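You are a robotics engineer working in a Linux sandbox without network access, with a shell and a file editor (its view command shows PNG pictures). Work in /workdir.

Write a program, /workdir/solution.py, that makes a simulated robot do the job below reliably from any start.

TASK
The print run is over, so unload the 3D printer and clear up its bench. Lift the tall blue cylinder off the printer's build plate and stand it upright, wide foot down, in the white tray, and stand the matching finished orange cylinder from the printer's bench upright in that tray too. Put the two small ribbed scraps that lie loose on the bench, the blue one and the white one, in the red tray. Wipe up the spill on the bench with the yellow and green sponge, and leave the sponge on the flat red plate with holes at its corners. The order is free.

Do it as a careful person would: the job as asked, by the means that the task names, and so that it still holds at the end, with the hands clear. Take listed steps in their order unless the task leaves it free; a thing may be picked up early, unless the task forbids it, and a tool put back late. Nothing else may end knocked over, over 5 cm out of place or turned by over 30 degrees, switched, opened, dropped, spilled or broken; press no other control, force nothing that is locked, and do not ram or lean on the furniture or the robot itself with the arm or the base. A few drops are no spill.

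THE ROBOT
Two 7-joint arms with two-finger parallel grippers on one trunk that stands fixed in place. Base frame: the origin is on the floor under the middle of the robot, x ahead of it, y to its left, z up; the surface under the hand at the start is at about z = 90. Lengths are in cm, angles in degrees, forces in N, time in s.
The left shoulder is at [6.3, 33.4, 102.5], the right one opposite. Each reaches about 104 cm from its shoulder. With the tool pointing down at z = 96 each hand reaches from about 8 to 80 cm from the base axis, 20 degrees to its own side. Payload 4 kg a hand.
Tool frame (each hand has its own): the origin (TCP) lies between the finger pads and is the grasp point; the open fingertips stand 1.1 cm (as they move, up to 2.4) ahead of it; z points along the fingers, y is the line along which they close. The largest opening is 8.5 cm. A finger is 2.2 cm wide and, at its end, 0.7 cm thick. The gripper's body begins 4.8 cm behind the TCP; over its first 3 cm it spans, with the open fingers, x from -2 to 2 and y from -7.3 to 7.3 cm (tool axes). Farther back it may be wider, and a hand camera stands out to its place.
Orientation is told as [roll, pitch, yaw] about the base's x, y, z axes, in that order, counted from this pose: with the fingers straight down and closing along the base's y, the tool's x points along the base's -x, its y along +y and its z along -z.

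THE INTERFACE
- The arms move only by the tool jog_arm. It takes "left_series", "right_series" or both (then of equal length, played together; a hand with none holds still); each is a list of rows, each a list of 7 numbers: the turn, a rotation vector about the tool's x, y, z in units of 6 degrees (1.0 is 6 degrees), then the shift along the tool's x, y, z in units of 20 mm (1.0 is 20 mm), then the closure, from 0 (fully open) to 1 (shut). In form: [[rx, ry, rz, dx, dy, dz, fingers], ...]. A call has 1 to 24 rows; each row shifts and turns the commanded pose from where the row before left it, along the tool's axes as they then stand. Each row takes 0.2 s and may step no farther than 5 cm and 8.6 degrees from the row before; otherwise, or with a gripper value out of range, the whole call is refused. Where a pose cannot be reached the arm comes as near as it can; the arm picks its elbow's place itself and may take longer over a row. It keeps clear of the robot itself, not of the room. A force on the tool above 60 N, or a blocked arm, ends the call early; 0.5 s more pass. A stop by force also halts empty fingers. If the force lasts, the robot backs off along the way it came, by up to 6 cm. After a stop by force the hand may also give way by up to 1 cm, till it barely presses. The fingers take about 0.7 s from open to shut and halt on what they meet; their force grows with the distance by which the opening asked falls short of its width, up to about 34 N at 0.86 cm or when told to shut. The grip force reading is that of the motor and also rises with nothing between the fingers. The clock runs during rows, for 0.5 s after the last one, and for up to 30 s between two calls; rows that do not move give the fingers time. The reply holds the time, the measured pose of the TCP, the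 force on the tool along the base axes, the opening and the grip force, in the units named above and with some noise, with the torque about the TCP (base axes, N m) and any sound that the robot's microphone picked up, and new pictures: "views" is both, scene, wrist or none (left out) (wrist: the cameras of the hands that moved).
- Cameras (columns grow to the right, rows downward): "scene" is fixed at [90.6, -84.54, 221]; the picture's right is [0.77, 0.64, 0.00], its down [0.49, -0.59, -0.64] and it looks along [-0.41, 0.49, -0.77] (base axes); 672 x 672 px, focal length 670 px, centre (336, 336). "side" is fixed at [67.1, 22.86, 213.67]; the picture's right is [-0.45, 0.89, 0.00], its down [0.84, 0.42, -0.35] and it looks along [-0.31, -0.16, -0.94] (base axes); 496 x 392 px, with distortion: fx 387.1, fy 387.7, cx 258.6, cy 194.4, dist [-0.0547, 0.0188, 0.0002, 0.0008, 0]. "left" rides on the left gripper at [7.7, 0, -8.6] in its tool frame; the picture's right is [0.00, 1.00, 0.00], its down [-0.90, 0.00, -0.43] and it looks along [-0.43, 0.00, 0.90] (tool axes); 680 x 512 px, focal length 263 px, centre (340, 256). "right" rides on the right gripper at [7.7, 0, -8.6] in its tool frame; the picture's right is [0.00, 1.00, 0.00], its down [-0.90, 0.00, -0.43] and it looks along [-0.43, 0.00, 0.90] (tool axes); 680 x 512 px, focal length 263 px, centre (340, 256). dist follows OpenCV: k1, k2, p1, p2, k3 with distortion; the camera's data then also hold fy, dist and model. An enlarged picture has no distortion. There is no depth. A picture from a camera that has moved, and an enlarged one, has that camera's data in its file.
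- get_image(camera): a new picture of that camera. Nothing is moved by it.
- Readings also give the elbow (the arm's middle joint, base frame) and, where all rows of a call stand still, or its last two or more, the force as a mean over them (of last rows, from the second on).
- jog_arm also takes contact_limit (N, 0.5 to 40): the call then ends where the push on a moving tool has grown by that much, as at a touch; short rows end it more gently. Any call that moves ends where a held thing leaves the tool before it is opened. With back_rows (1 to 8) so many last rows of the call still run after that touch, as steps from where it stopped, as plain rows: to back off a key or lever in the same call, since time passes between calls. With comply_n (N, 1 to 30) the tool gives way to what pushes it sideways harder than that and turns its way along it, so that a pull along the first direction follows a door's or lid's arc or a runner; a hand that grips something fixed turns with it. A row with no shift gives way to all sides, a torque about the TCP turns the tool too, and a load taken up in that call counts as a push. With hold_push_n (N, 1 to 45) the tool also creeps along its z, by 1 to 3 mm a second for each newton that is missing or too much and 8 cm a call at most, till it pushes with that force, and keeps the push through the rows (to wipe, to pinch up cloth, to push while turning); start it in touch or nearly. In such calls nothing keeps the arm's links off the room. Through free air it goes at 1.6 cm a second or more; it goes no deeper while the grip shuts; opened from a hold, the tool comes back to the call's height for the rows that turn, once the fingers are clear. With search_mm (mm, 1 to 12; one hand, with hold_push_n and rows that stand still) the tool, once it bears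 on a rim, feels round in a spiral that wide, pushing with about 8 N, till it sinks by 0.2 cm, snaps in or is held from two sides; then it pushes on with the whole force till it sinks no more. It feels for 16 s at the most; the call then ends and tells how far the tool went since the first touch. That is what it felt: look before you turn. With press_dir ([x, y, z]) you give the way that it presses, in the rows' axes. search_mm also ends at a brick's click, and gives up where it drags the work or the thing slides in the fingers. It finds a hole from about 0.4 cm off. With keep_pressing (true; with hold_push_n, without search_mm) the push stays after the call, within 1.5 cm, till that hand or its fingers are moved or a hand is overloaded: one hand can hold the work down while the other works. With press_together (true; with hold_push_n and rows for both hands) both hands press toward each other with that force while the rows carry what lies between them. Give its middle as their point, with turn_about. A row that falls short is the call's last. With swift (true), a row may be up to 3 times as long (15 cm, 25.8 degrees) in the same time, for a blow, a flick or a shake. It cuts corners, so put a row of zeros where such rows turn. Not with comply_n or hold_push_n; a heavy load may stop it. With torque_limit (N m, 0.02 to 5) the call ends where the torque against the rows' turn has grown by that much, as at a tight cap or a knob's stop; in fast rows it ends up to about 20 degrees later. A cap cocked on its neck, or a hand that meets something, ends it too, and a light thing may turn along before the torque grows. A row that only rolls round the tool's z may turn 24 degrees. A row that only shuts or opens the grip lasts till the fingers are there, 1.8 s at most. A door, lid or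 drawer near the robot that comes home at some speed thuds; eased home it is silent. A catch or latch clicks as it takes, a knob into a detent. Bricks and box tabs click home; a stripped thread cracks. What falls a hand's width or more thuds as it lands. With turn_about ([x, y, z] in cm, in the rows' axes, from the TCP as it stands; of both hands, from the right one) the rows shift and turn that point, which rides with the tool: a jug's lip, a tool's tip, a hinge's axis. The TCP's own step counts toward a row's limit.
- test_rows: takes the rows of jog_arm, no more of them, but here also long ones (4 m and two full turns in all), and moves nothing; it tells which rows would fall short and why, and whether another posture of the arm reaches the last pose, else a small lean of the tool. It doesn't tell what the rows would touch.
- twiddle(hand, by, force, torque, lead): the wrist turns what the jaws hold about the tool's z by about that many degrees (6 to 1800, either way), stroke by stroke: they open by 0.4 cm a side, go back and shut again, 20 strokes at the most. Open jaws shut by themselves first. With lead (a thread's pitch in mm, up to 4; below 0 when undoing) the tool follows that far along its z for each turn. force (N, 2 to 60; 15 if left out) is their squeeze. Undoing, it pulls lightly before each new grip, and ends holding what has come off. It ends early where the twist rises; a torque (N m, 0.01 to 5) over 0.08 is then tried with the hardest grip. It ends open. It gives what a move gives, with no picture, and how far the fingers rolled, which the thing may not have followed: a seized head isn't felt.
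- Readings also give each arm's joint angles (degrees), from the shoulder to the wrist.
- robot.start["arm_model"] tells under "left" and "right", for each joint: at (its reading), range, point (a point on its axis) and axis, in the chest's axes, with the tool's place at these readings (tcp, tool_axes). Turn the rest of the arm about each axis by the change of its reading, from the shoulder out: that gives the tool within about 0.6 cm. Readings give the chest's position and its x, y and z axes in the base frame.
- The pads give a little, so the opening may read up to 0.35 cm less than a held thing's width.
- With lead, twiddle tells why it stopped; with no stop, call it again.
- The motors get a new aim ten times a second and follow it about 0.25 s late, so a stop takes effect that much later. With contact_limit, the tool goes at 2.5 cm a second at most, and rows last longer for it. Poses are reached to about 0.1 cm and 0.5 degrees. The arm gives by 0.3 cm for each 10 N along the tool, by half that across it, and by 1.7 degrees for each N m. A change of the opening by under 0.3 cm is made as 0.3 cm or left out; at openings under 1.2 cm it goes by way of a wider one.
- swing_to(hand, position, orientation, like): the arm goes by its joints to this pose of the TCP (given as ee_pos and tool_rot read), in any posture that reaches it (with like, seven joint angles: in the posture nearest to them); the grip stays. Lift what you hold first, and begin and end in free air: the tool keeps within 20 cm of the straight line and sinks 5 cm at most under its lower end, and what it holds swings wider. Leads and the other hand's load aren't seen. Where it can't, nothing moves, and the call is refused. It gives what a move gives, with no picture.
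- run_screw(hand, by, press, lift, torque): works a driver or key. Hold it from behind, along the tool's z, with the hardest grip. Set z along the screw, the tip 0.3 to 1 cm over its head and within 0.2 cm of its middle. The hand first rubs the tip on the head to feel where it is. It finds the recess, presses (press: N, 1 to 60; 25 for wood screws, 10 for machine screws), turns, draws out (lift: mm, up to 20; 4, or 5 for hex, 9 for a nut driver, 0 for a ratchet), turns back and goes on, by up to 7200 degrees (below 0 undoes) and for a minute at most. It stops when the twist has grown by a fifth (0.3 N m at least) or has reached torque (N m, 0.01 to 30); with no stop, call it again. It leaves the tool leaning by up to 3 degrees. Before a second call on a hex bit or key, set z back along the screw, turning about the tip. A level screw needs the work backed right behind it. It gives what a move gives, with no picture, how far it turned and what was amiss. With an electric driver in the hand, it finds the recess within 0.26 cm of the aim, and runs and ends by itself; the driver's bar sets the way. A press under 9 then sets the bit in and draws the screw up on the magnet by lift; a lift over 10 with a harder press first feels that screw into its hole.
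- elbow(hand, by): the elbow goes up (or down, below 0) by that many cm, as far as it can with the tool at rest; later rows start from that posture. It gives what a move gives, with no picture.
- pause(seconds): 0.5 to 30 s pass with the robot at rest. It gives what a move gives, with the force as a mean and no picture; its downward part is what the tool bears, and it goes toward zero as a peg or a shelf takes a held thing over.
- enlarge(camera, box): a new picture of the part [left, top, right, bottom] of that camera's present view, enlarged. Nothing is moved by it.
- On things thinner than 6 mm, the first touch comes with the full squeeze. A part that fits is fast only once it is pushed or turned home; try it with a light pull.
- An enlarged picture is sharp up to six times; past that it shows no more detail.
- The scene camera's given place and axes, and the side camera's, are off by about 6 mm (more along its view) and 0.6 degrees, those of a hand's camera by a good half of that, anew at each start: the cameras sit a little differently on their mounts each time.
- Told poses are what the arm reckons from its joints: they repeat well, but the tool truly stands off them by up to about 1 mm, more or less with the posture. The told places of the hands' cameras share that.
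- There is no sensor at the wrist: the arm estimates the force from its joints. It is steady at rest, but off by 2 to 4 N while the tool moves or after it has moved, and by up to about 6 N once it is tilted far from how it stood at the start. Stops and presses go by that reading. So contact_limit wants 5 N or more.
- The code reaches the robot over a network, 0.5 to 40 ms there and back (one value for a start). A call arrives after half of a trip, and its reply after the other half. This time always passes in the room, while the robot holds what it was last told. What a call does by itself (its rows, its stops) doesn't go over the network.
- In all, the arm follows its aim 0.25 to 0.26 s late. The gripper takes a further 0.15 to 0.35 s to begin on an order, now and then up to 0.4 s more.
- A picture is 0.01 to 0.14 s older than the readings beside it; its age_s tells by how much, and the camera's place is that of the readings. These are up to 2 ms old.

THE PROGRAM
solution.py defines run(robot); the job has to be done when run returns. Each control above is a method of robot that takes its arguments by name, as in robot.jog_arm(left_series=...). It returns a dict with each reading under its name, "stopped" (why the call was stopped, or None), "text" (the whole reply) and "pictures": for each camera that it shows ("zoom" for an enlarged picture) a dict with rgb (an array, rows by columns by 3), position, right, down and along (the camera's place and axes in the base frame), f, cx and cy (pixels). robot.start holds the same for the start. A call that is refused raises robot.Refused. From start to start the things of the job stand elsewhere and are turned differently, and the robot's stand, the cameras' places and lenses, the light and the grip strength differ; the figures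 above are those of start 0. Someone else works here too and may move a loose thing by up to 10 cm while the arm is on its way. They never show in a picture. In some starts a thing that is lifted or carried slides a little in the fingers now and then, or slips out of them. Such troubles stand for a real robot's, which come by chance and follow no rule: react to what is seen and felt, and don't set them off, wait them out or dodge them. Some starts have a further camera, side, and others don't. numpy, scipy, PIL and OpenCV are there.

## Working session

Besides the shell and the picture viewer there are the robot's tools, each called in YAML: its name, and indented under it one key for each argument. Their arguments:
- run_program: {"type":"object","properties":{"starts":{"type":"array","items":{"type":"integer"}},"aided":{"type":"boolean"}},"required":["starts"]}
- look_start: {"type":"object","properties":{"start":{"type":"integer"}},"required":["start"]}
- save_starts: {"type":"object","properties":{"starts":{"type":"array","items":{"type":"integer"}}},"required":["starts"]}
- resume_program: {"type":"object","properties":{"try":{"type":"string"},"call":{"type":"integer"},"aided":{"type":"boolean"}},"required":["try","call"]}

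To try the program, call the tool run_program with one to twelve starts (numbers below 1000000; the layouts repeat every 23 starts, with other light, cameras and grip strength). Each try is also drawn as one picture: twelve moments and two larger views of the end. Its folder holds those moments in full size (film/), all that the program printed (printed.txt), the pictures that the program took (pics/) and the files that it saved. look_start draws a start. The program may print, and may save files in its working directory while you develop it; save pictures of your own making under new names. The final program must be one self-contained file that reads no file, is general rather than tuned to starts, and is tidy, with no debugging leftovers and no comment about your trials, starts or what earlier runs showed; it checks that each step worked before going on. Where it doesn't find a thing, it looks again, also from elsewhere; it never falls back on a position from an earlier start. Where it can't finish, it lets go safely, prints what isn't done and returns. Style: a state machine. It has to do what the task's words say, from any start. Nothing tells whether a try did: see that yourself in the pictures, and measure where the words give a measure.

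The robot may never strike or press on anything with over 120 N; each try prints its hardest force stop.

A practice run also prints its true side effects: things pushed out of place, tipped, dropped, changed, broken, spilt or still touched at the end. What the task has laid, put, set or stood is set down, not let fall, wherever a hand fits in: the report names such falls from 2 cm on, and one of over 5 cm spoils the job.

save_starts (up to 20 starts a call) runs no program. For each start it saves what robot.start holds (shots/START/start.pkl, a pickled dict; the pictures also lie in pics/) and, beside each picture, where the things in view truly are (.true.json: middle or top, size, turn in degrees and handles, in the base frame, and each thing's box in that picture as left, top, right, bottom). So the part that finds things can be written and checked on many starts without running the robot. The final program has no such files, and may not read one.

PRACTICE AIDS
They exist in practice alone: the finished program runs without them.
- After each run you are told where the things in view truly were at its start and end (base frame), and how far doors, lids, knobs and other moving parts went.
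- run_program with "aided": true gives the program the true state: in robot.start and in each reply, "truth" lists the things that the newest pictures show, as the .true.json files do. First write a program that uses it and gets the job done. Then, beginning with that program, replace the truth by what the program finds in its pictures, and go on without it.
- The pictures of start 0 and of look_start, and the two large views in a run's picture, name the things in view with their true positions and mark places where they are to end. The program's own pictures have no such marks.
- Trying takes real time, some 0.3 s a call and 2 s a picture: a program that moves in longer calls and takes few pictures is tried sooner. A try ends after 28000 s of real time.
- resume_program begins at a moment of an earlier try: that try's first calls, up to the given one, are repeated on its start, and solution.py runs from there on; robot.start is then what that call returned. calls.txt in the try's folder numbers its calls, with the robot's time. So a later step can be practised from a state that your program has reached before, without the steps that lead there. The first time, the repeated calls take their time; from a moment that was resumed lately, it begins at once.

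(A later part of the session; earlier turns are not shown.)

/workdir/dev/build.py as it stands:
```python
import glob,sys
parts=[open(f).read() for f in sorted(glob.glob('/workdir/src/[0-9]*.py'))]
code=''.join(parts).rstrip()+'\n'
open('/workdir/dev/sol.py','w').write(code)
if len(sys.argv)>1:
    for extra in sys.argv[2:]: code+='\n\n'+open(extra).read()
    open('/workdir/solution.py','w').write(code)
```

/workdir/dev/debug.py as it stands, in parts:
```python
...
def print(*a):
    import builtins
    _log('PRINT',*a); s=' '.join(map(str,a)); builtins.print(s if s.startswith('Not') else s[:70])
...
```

```bash
cd /workdir && cat src/3_finders.py
```

```text
# ---------------------------------------------------------------------------- finding things

def fallen_cylinder(name, x, y, yaw, z=BENCH):
    """A cylinder on its side, with its foot at (x, y) and its stem toward `yaw`."""
    slope = np.degrees(np.arctan2(FOOT_RADIUS - STEM_RADIUS, CYLINDER_HEIGHT - CYLINDER_PROFILE[1][0]))
    axes = spin(yaw) @ Rotation.from_euler("y", 90 + slope, degrees=True).as_matrix()
    return Thing(name, Pose(np.array([x, y, z + FOOT_RADIUS]), axes))


class Patches:
    """The patches of one colour in some views, against which silhouettes are matched."""

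    def __init__(self, views, colour, hidden_by=()):
        self.layers = []
        for view in views:
            known = view.clear & ~grow(view.silhouette(hidden_by), 3)
            mask = grow(view.colour(colour), 1 if colour == "blue" else 0) & known
            self.layers.append((view, mask, known, (2 * blur(mask, 1.0) - 1) * known))

    def hearts(self, z, least, most):
        """The places at level z where the colour fills a circle with a radius in that range."""
        for view, mask, _, _ in self.layers:
            for outline in blobs(mask, 40):
                patch = cv2.fillPoly(np.zeros(view.shape, np.uint8), [outline], 1)
                inside = cv2.distanceTransform(np.pad(patch, 1), cv2.DIST_L2, 3)[1:-1, 1:-1]
                pixels = np.argwhere(inside > 0.5 * inside.max())
                points = view.onto(pixels[:, ::-1], z)
                scales = view.scale(points)
                radii = inside[tuple(pixels.T)] / scales * (scales > 0.7 * scales.max())
                if least < radii.max() < most:
                    yield points[radii > 0.9 * radii.max()].mean(0)

    def showing(self, thing):
        """The layers in which the thing is in sight."""
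        silhouettes = [layer[0].silhouette(thing.parts()) for layer in self.layers]
        return [layer for layer, silhouette in zip(self.layers, silhouettes)
                if (silhouette & layer[1]).sum() > max(0.1 * silhouette.sum(), 0.3 * (silhouette & layer[2]).sum(), 15)]

    @staticmethod
    def overlap(thing, layers):
        parts = thing.parts()
        return sum(weights[view.silhouette(parts)].sum() for view, _, _, weights in layers)

    def fit(self, make, start, steps):
        layers = self.showing(make(*start))
        if not layers:
            return make(*start)
        for scale in (1.0, 0.4):
            start = optimise(lambda q: self.overlap(make(*q), layers), np.array(start), np.array(steps) * scale)
        return make(*start)

    def quality(self, thing, least_seen=0.55):
        """From 0 to 1: how well the colour fills the thing's silhouette and stops at its edge."""
        marks = []
        for view, mask, known, _ in self.showing(thing):
            parts = thing.parts()
            silhouette = view.silhouette(parts)
            whole = area(cv2.convexHull(np.vstack(view.hulls(parts)))[:, 0]) if len(parts) == 1 else \
                sum(area(hull) for hull in view.hulls(parts)) * 0.85
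            seen = (silhouette & known).sum()
            if seen > least_seen * whole:
                near = grow(silhouette, min(1.5 * view.scale(thing.middle), 20))
                marks.append((mask & silhouette).sum() / (seen + (mask & near & ~silhouette).sum()))
        return float(np.mean(sorted(marks)[-2:])) if marks else 0.0


def distinct(points, apart):
    kept = []
    for point in points:
        if all(np.linalg.norm(point - other) > apart for other in kept):
            kept.append(point)
    return kept


def best_match(patches, candidates, good_enough, least_seen=0.55):
    marked = [(patches.quality(thing, least_seen), thing) for thing in candidates]
    mark, thing = max(marked, key=lambda pair: pair[0], default=(0, None))
    LOG.append(mark)
    return thing if mark > good_enough else None

LOG=[]

def find_box(name, views, bench):
    """The red tray, the plate or the sponge."""
    hiding = {PLATE: (RED_TRAY, SPONGE)}.get(name, ())
    patches = Patches(views, COLOUR_OF[name], [part for thing in bench.known(*hiding) for part in thing.parts()])
    _, width, height = SIZE[name]
    for last in bench.known(name, *((SPONGE,) if name == PLATE else ())):
        floor = bench.floor_at(last.middle, name)
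        refitted = patches.fit(lambda x, y, turn: flat_thing(name, x, y, 10 * turn, floor),
                               (*last.pose.origin[:2], last.yaw / 10), (0.6, 0.6, 0.4))
        if moved(last, refitted) < 3 and best_match(patches, [refitted], *{PLATE: (0.68, 0.2)}.get(name, (0.8, 0.35))):
            return refitted
    candidates = []
    for heart in distinct(patches.hearts(BENCH + height, 0.1 * width if name == PLATE else 0.33 * width, 0.8 * width), 3):
        if not bench.in_work_area(heart):
            continue
        floor = bench.floor_at(heart, name)

        def make(x, y, turn):
            return flat_thing(name, x, y, 10 * turn, floor)
        layers = patches.showing(make(*heart[:2], 0)) or patches.layers
        turn = max(np.arange(0, 18, 1.5), key=lambda turn: patches.overlap(make(*heart[:2], turn), layers))
        for quarter in (0, 9) if name == RED_TRAY else (0,):
            candidates.append(patches.fit(make, (*heart[:2], turn + quarter), (1.5, 1.5, 1.0)))
    return best_match(patches, candidates, 0.72)


def find_cylinder(name, views, bench):
    """A cylinder, on its foot or on its side; the first guess is that it is as it was."""
    patches = Patches(views, COLOUR_OF[name])

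    def standing(point, step):
        floor = bench.floor_at(point, name)
        return patches.fit(lambda x, y: flat_thing(name, x, y, 0, floor), point[:2], (step, step))

    def lying(point, guesses, step):
        floor = bench.floor_at(point, name)

        def make(x, y, turn):
            return fallen_cylinder(name, x, y, 10 * turn, floor)
        starts = [(*foot[:2], yaw / 10) for foot, yaw in guesses]
        start = max(starts, key=lambda q: patches.overlap(make(*q), patches.layers))
        return patches.fit(make, start, (step, step, 0.8 * step))

    for last in bench.known(name):
        as_it_lay = [(last.pose.origin, bearing(last.pose.axes[:, 2]))]
        refitted = standing(last.middle, 0.6) if last.upright else lying(last.middle, as_it_lay, 0.6)
        near, good_enough = (5, 0.8) if last.upright else (2, 0.72)
        if moved(last, refitted) < near and best_match(patches, [refitted], good_enough, least_seen=0.4):
            return refitted
    hearts = [heart for level in (BENCH, BUILD_PLATE) for heart in distinct(patches.hearts(level + 2, 1.3, 4.5), 3)
              if abs(bench.floor_at(heart, name) - level) < 3 and (level > BENCH or bench.in_work_area(heart))]
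    upright = [standing(heart, 1.2) for heart in hearts]
    if any(patches.quality(thing, least_seen=0.2) > 0.72 for thing in upright):
        return best_match(patches, upright, 0.72)
    shifts = [(back * heading(yaw), yaw) for back in (2, 6, 10) for yaw in range(0, 360, 20)]
    fallen = [lying(heart, [(heart - shift, yaw) for shift, yaw in shifts], 1.2) for heart in hearts]
    return best_match(patches, upright + fallen, 0.65)


def rim_points(inset):
    """Points along the four sides of the white tray, so far inside its outer edge."""
    length, width, height = SIZE[WHITE_TRAY]
    along = np.linspace(-1, 1, 14)
    x, y = length / 2 - inset, width / 2 - inset
    return np.array([lattice(along * (length / 2 - 2), [side * y], [height]) for side in (1, -1)]
                    + [lattice([side * x], along * (width / 2 - 2), [height]) for side in (1, -1)])


def find_white_tray(views, bench):
    """The white tray shows by its rim, a pale line with darker walls and shadow on both sides."""
    height = SIZE[WHITE_TRAY][2]
    grid = map_points(BENCH + height)
    pale = [np.minimum(view.grey, 1.5) * (view.saturation < 0.25) for view in views]
    ridges, seen = np.zeros(grid.shape[:2], np.float32), np.zeros(grid.shape[:2], np.float32)
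    for view, image in zip(views, pale):
        flat, clear = view.sample(image, grid), view.sees(grid)
        ridge = cv2.morphologyEx(flat, cv2.MORPH_TOPHAT, disc(2)) * (flat > 0.6)
        ridges += np.minimum(ridge, 0.15) * clear
        seen += clear
    ridges = blur(ridges / np.maximum(seen, 1), 0.8) * bench.in_work_area(grid)
    peaks = []
    for yaw in range(0, 180, 4):
        kernel = np.zeros((61, 61), np.float32)
        corners = lattice((-1, 1), (-1, 1), [0])[[0, 1, 3, 2]] * (np.array(SIZE[WHITE_TRAY]) - TRAY_RIM) / 2
        cv2.polylines(kernel, [np.round((corners @ spin(yaw).T)[:, 1::-1] * 32 + 480).astype(np.int32)], True, 1.0, shift=4)
        response = cv2.filter2D(ridges, -1, kernel / kernel.sum(), borderType=cv2.BORDER_CONSTANT)
        row, column = np.unravel_index(response.argmax(), response.shape)
        peaks.append((response.max(), MAP_X[row], MAP_Y[column], yaw / 10))
    bands = np.array([rim_points(inset) for inset in (-0.3, TRAY_RIM / 2, TRAY_RIM + 0.3)])

    def ridge_along_rim(q, steps):
        points = flat_thing(WHITE_TRAY, q[0], q[1], 10 * q[2]).pose.outward(bands).reshape(3, -1, 3)
        total = count = 0
        for view, image, clear in steps:
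            outer, rim, inner = view.sample(image, points)
            weight = (view.sample(clear, points).min(0) > 0.99) * view.scale(points[1])
            total, count = total + weight * np.clip(2 * rim - outer - inner, -0.3, 0.6), count + weight
        return total.reshape(4, -1), count.reshape(4, -1)

    layers = [(view, image.astype(np.float32), view.clear.astype(np.float32)) for view, image in zip(views, pale)]
    q = optimise(lambda q: ridge_along_rim(q, layers)[0].sum(), np.array(max(peaks)[1:]), (0.3, 0.3, 0.15))
    total, count = ridge_along_rim(q, layers)
    in_sight, on_rim = count > 0, total > 0.06 * count
    LOG.append((round(max(peaks)[0],3),in_sight.mean().round(2), (on_rim.sum() / max(in_sight.sum(),1)).round(2), on_rim.sum(1)))
    if in_sight.mean() < 0.5 or on_rim.sum() < 0.7 * in_sight.sum() or np.sort(on_rim.sum(1))[1] < 4:
        return None
    return flat_thing(WHITE_TRAY, q[0], q[1], 10 * q[2])


def grown_outline(outline, by):
    spokes = outline - outline.mean(0)
    return outline + by * spokes / np.maximum(np.linalg.norm(spokes, axis=1, keepdims=True), 1e-6)


def local_ground(image, size):
    """The median of an image, with values from 0 to 1, over a window around each pixel."""
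    coarse = np.clip(image * 255, 0, 255).astype(np.uint8)
    return cv2.medianBlur(coarse, int(np.clip(size, 15, 151)) | 1).astype(np.float32) / 255


def tray_floor(view, tray, inset):
    """The pixels that show the tray's floor, short of a strip along the walls."""
    length, width, height = SIZE[tray.name]
    corners = lattice((-1, 1), (-1, 1), [0]) * (length / 2 - inset, width / 2 - inset, 0)
    mouth = lattice((-1, 1), (-1, 1), [1]) * (length / 2 - TRAY_RIM, width / 2 - TRAY_RIM, height)
    return view.silhouette([tray.pose.outward(corners + 0.8 * UP)]) & view.silhouette([tray.pose.outward(mouth)])


def white_patches(view, bench):
    """White plastic is a little bluer than the bench; in the white tray its ribs give it away."""
    scale = view.bench_scale
    pale = (view.saturation < 0.27) & (view.value > 0.3) & view.clear
    blueness = 0.5 + (view.rgb[..., 2] - view.rgb[..., 0]) / (view.grey + 0.05)
    bench_like = pale & (view.value > 0.6) & (np.abs(blueness - 0.5) < 0.15)
    filled = blur(blueness * bench_like, scale) / np.maximum(blur(bench_like, scale), 1e-3)
    ground = local_ground(np.where(bench_like, blueness, filled), 6 * scale)
    mask = (blur(blueness, max(0.8, 0.08 * scale)) > ground + 0.03) & ~grow(view.saturation > 0.4, 0.35 * scale)
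    for tray in bench.known(WHITE_TRAY):
        rough = np.abs(view.grey / 2 - local_ground(view.grey / 2, 5 * scale)) > 0.06
        mask = np.where(view.silhouette(tray.parts()), rough & tray_floor(view, tray, 2.2), mask)
    for tray in bench.known(RED_TRAY):
        mask |= tray_floor(view, tray, TRAY_WALL) & ~grow(view.colour("blue"), 0.3 * scale)
    mask = cv2.morphologyEx((mask & pale).astype(np.uint8), cv2.MORPH_CLOSE, disc(0.2 * scale))
    return cv2.morphologyEx(mask, cv2.MORPH_OPEN, disc(0.2 * scale)) > 0


def blue_patches(view):
    """Blue plastic, with the gaps closed that glare leaves between its ribs."""
    return cv2.morphologyEx(view.colour("blue").astype(np.uint8), cv2.MORPH_CLOSE, disc(0.22 * view.bench_scale)) > 0


def find_scrap(name, views, bench):
    """The scrap, with its outline from the view that shows it best. Glare can make the blue one look white."""
    marked = scrap_like(name, views, bench, pale=False) if name == BLUE_SCRAP else []
    if not marked:
        marked = [(mark, scrap) for mark, scrap in scrap_like(name, views, bench, pale=True)
                  if any(moved(blue, scrap) < 1.3 for blue in bench.known(BLUE_SCRAP)) == (name == BLUE_SCRAP)]
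    for last in bench.known(name):
        if last.pose.origin[2] > BENCH:
            marked = [(mark + (moved(last, scrap) < 2.5), scrap) for mark, scrap in marked]
    LOG.append([(round(m,1),t.middle[:2].round(),round(area(t.outline),1)) for m,t in marked])
    return max(marked, key=lambda pair: pair[0], default=(0, None))[1]


def scrap_like(name, views, bench, pale):
    """All pale or all blue patches of a scrap's size, each as (mark, scrap)."""
    marked = []
    for view in views:
        mask = white_patches(view, bench) if pale else blue_patches(view)
        accounted = grow(view.silhouette([part for thing in bench.known(*PARTS) if thing.name != name
                                          for part in thing.parts()]), 4)
        for pixels in blobs(mask, 15):
            floor = bench.floor_at(view.onto(pixels.mean(0), BENCH + 0.5), name)
            outline = view.onto(cv2.convexHull(pixels)[:, 0], floor + 0.5)
            (x, y), sides, yaw = cv2.minAreaRect(outline[:, :2].astype(np.float32))
            scrap = flat_thing(name, x, y, yaw + 90 * (sides[1] > sides[0]), floor)
            if not (bench.in_work_area(scrap.middle) and 1.0 < area(outline) < 9 and max(sides) < 4.6):
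                continue
            patch = cv2.fillPoly(np.zeros(view.shape, np.uint8), [pixels], 1) > 0
            scale = view.scale(scrap.middle)
            around = grow(patch, min(1.3 * scale, 30)) & ~grow(patch, min(0.4 * scale, 10))
            if not view.sees(grown_outline(outline, 0.3)).all():
                continue
            plain = (((view.saturation < 0.2) & (view.value > 0.5) & ~mask) | accounted)[around & view.clear].mean()
            red, green, _ = view.rgb[patch].mean(0)
            white = (view.saturation[patch] < 0.27).mean() > 0.8 and (red < green + 0.01 or floor > BENCH)
            ribbed = view.grey[patch].std() > 0.04 * view.grey[patch].mean()
            whole = area(outline) > 2.2 and min(sides) > 1.3 and patch.sum() > 0.75 * area(cv2.convexHull(pixels)[:, 0])
            if pale and not (white and ribbed and whole and plain > 0.9):
                continue
            scrap.outline = outline
            marked.append((np.log(scale) + plain - 1.5 * abs(np.log(area(outline) / 4.8)), scrap))
    return marked


def find_spill(views, bench):
    """A smooth amber patch that lies flat on the bench."""
    marked = []
    for view in views:
        for pixels in blobs(view.colour("amber"), 60):
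            outline = view.onto(cv2.convexHull(pixels)[:, 0], BENCH)
            core = cv2.erode(cv2.fillPoly(np.zeros(view.shape, np.uint8), [pixels], 1), disc(3)) > 0
            if not (core.any() and bench.in_work_area(outline).all() and view.sees(grown_outline(outline, 0.5)).all()):
                continue
            hue, saturation, value = (np.median(channel[core]) for channel in (view.hue, view.saturation, view.value))
            grain = np.median(np.abs(blur(view.grey, 1) - blur(view.grey, 3))[core]) / value
            oddness = 2 * abs(np.log(max(area(outline), 1) / SPILL_AREA)) + 40 * grain
            if 25 < hue < 39 and 0.3 < saturation < 0.68 and value > 0.65 and oddness < 1.35:
                spill = flat_thing(SPILL, *outline.mean(0)[:2])
                spill.outline = outline
                marked.append((0.3 * np.log(view.scale(spill.middle)) - oddness, spill))
    return max(marked, key=lambda pair: pair[0], default=(0, None))[1]


def find_printer(views):
    """The printer shows by its green button, with an orange one beside it and a red one beyond and below."""
    marked = []
    for view in views:
        for pixels in blobs(view.colour("green"), 20):
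            button = view.onto(cv2.convexHull(pixels)[:, 0], PRINT_BUTTON[2]).mean(0)
            for _ in range(3):
                rays = view.rays(cv2.convexHull(pixels)[:, 0])
                face = view.camera.origin + rays * (button[0] - view.camera.origin[0]) / np.maximum(rays[:, :1], 1e-3)
                button = view.onto(view.project((face.min(0) + face.max(0)) / 2), PRINT_BUTTON[2])
            _, width, height = np.ptp(face, axis=0)
            if not (1.9 < width < 3.6 and 1.2 < height < 3.2 and view.sees(face).all()):
                continue
            spots = lattice([0], (-0.8, 0, 0.8), (-0.55, 0.55))
            warm = (view.hue > -15) & (view.hue < 32) & (view.saturation > 0.4) & (view.value > 0.2)
            heat, stop = (view.sample(warm, button + spots + at).mean() for at in ((0, -3.2, 0), (0, -6.4, -2.8)))
            LOG.append(np.round([width,height,heat,stop],2))
            if heat > 0.5 and stop > 0.5:
                marked.append((view.scale(button), flat_thing(PRINTER, *(button - PRINT_BUTTON)[:2], 0, 0)))
    return max(marked, key=lambda pair: pair[0], default=(0, None))[1]


def find_in_hand(view, thing):
    """Where a held thing is now: it can only slide between the pads and swivel about their axis."""
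    in_tool = view.tool.inverse() @ thing.pose

    def make(x, z, turn):
        slip = Pose(np.array([x, 0, z]), Rotation.from_euler("y", 10 * turn, degrees=True).as_matrix())
        return Thing(thing.name, view.tool @ slip @ in_tool)
    glossy_tip = [thing.pose.outward(ring(1.8, CYLINDER_HEIGHT - 0.4))] if thing.name in CYLINDERS else []
    patches = Patches([view], COLOUR_OF[thing.name], glossy_tip)
    fitted = patches.fit(make, (0, 0, 0), (0.5, 0.5, 0.4))
    before, after = (patches.quality(guess, least_seen=0.1) for guess in (thing, fitted))
    LOG.append((before,after))
    if after < 0.55:
        return None
    return fitted if after > before + 0.08 else thing


def find_litter(view, tray, apart_from):
    """Blocks around whatever lies in the red tray, apart from the given scraps."""
    scale = float(view.scale(tray.middle))
    ribs = blur(np.abs(blur(view.grey, 0.6) - blur(view.grey, 0.15 * scale)), 0.2 * scale)
    mask = cv2.morphologyEx((ribs > 0.019 * blur(view.grey, 1.5 * scale)).astype(np.uint8), cv2.MORPH_CLOSE, disc(0.3 * scale))
    mask = (cv2.erode(mask, disc(0.25 * scale)) > 0) & tray_floor(view, tray, 1.6) & view.clear
    mask &= ~grow(view.silhouette([scrap.outline for scrap in apart_from]), 0.35 * scale)
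    mask = cv2.morphologyEx(mask.astype(np.uint8), cv2.MORPH_OPEN, disc(0.25 * scale))
    outlines = [view.onto(pixels, BENCH + 1) for pixels in blobs(mask)]
    return [block_around(outline, BENCH + 1.5) for outline in outlines if 0.8 < area(outline) < 30]


def block_around(points, top):
    (x, y), sides, yaw = cv2.minAreaRect(points[:, :2].astype(np.float32))
    return Block(np.array([x, y]), yaw, np.array(sides) / 2, BENCH, top, 0.2)


def spill_remains(view, spill):
    """The points of the spill's place that are still stained, and the share of the place that was seen."""
    outline = grown_outline(spill.outline, 2.0)
    points = points_within(outline, 0.4)
    warmth = blur((view.rgb[..., 0] - view.rgb[..., 2]) / (view.grey + 0.05), 1.5)
    around = grown_outline(spill.outline, 3.0)
    usual = np.median(view.sample(warmth, np.vstack([around, points])))
    amber = (view.hue > 18) & (view.hue < 45) & (view.saturation < 0.7) & (view.value > 0.5)
    stained = cv2.morphologyEx((amber & (warmth > min(usual, 0.05) + 0.07)).astype(np.uint8), cv2.MORPH_OPEN, disc(2))
    seen = view.sees(points)
    LOG.append(np.percentile(view.sample(warmth, points)[seen]-usual,[50,90,99,100]) if seen.any() else None)
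    return points[seen & (view.sample(stained, points) > 0.5)], view.sees(points_within(spill.outline, 0.4)).mean()


def points_within(outline, step):
    polygon = cv2.convexHull(outline[:, :2].astype(np.float32))
    low, high = outline.min(0), outline.max(0)
    grid = lattice(np.arange(low[0], high[0] + step, step), np.arange(low[1], high[1] + step, step), [BENCH])
    return grid[[cv2.pointPolygonTest(polygon, (x, y), False) >= 0 for x, y, _ in grid]]


class Bench:
    """What is known about the bench and the things on it."""

    def __init__(self):
        self.things = {}
        self.bare = np.zeros((len(MAP_X), len(MAP_Y)), bool)
        self.strange = np.zeros_like(self.bare)
        self.clutter, self.litter = [], []

    def known(self, *names):
        return [self.things[name] for name in names if name in self.things]

    @property
    def safe_x(self):
        """From here on, a thing that falls will stay on the bench."""
        return self.things[PRINTER].pose.origin[0] + BENCH_FRONT + 10

    def in_work_area(self, points):
        front = self.things[PRINTER].pose.origin[0] + PRINTER_FRONT if PRINTER in self.things else 55
        return (points[..., 0] > MAP_X[0]) & (points[..., 0] < front + 2)

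    def floor_at(self, point, name):
        """The height at which the named thing would rest at that place."""
        for printer in self.known(PRINTER):
            if name in CYLINDERS and np.abs(point - printer.pose.origin)[:2].max() < 10:
                return BUILD_PLATE
        for under in self.known(*TRAYS, PLATE) if name not in (*TRAYS, PLATE) else ():
            if under.depth_in(point) > (TRAY_WALL if under.name in TRAYS else 0):
                return BENCH + (SIZE[PLATE][2] if under.name == PLATE else TRAY_FLOOR)
        return BENCH

    def find(self, name, views):
        if name == PRINTER:
            return find_printer(views)
        if name == WHITE_TRAY:
            return find_white_tray(views, self)
        if name == SPILL:
            return find_spill(views, self)
        return (find_cylinder if name in CYLINDERS else find_scrap if name in SCRAPS else find_box)(name, views, self)

    def locate(self, name, views):
        """Look for a thing in the views and note where it is."""
        thing = self.find(name, views)
        if thing is not None:
            self.things[name] = thing
        return thing

    def note_moves(self, view, but):
        """Take in bulky things that this view shows to be somewhere else than they were."""
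        for old in self.known(RED_TRAY, SPONGE, PLATE, WHITE_TRAY, *CYLINDERS):
            in_sight = view.sees(old.middle[None])[0] and view.scale(old.middle) > 5
            if old.name not in but and in_sight and self.in_work_area(old.middle):
                new = self.find(old.name, [view])
                if new is not None and 1.5 < np.linalg.norm(new.middle - old.middle) < 16:
                    self.things[old.name] = new

    def note_ground(self, view):
        """Map where the bench is bare, and put blocks around things that are no part of the job."""
        grid = map_points(BENCH)
        parts = [part for thing in self.known(*PARTS) for part in thing.parts()]
        accounted = grow(view.silhouette(parts + [spill.outline for spill in self.known(SPILL)]), 7)
        plain = (view.saturation < 0.2) & (view.value > 0.5)
        steep = np.linalg.norm(grid - view.camera.origin, axis=-1) < 1.8 * (view.camera.origin[2] - BENCH)
        seen = view.sees(grid) & steep & (view.sample(accounted, grid) < 0.5)
        self.bare |= seen & (view.sample(plain, grid) > 0.5)
        self.strange |= seen & (view.sample(plain, grid) <= 0.5)
        left = self.strange & ~self.bare & self.in_work_area(grid + (4, 0, 0))
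        fixed = [block for printer in self.known(PRINTER) for block in printer.blocks()]
        left &= clearance(grid[..., None, :], fixed + self.covers()) > 2.5
        left = cv2.morphologyEx(left.astype(np.uint8), cv2.MORPH_OPEN, disc(1))
        outlines = [grid[pixels[:, 1], pixels[:, 0]] for pixels in blobs(left, 6)]
        on_bench = grow(self.bare, 2)
        self.clutter = [block_around(outline, BENCH + 6.5) for outline, pixels in zip(outlines, blobs(left, 6))
                        if area(outline) < 150 and on_bench[pixels[:, 1], pixels[:, 0]].mean() > 0.3]

    def blocks(self, *but):
        """Everything that is in the way, apart from the named things."""
        blocks = [block for thing in self.things.values() if thing.name not in but for block in thing.blocks()]
        own = [thing.pose.origin for thing in self.known(*but)]
        clutter = [block for block in self.clutter if all(block.distance(point + 0.5 * UP) > 0 for point in own)]
        return blocks + clutter + self.litter

    def covers(self):
        """Blocks over the ground that the trays, the plate and the spill take up."""
        outlines = [thing.parts()[0] for thing in self.known(*TRAYS, PLATE)]
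        outlines += [spill.outline for spill in self.known(SPILL)]
        return [block_around(outline, BENCH + 1) for outline in outlines]

    def ways_into_the_open(self, scrap):
        """Shifts that slide the scrap over the bench, those with the most room around them first."""
        blocks, marked = self.blocks(scrap.name), []
        for way in 7 * ring(1, 0, 24):
            track = scrap.middle + np.linspace(0.2, 1, 9)[:, None] * way
            rooms = clearance(track[:, None], blocks, 7)
            on_bench = self.bare[np.abs(MAP_X - track[-1, 0]).argmin(), np.abs(MAP_Y - track[-1, 1]).argmin()]
            if rooms.min() > 0.9 and rooms[1:].min() > 1.4 and on_bench:
                marked.append((rooms.sum(), way))
        return [way for _, way in sorted(marked, key=lambda pair: -pair[0])]

    def bare_spots(self, radius):
        """Places on the bench with nothing on them within that radius."""
        free = cv2.erode(cv2.morphologyEx(self.bare.astype(np.uint8), cv2.MORPH_CLOSE, disc(1)), disc(2 * radius))
        spots = map_points(BENCH)[::6, ::6][free[::6, ::6] > 0]
        spots = spots[self.in_work_area(spots + (radius + 2, 0, 0))]
        return spots[clearance(spots[:, None], self.blocks() + self.covers(), radius + 1) > radius]
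```

```bash
cd /workdir && python3 dev/build.py x dev/debug.py && python3 -c "
print([ (s,s%23) for s in range(200,260) if s%23 in (0,10,14,17,18,19)])"
```

```text
[(201, 17), (202, 18), (203, 19), (207, 0), (217, 10), (221, 14), (224, 17), (225, 18), (226, 19), (230, 0), (240, 10), (244, 14), (247, 17), (248, 18), (249, 19), (253, 0)]
```

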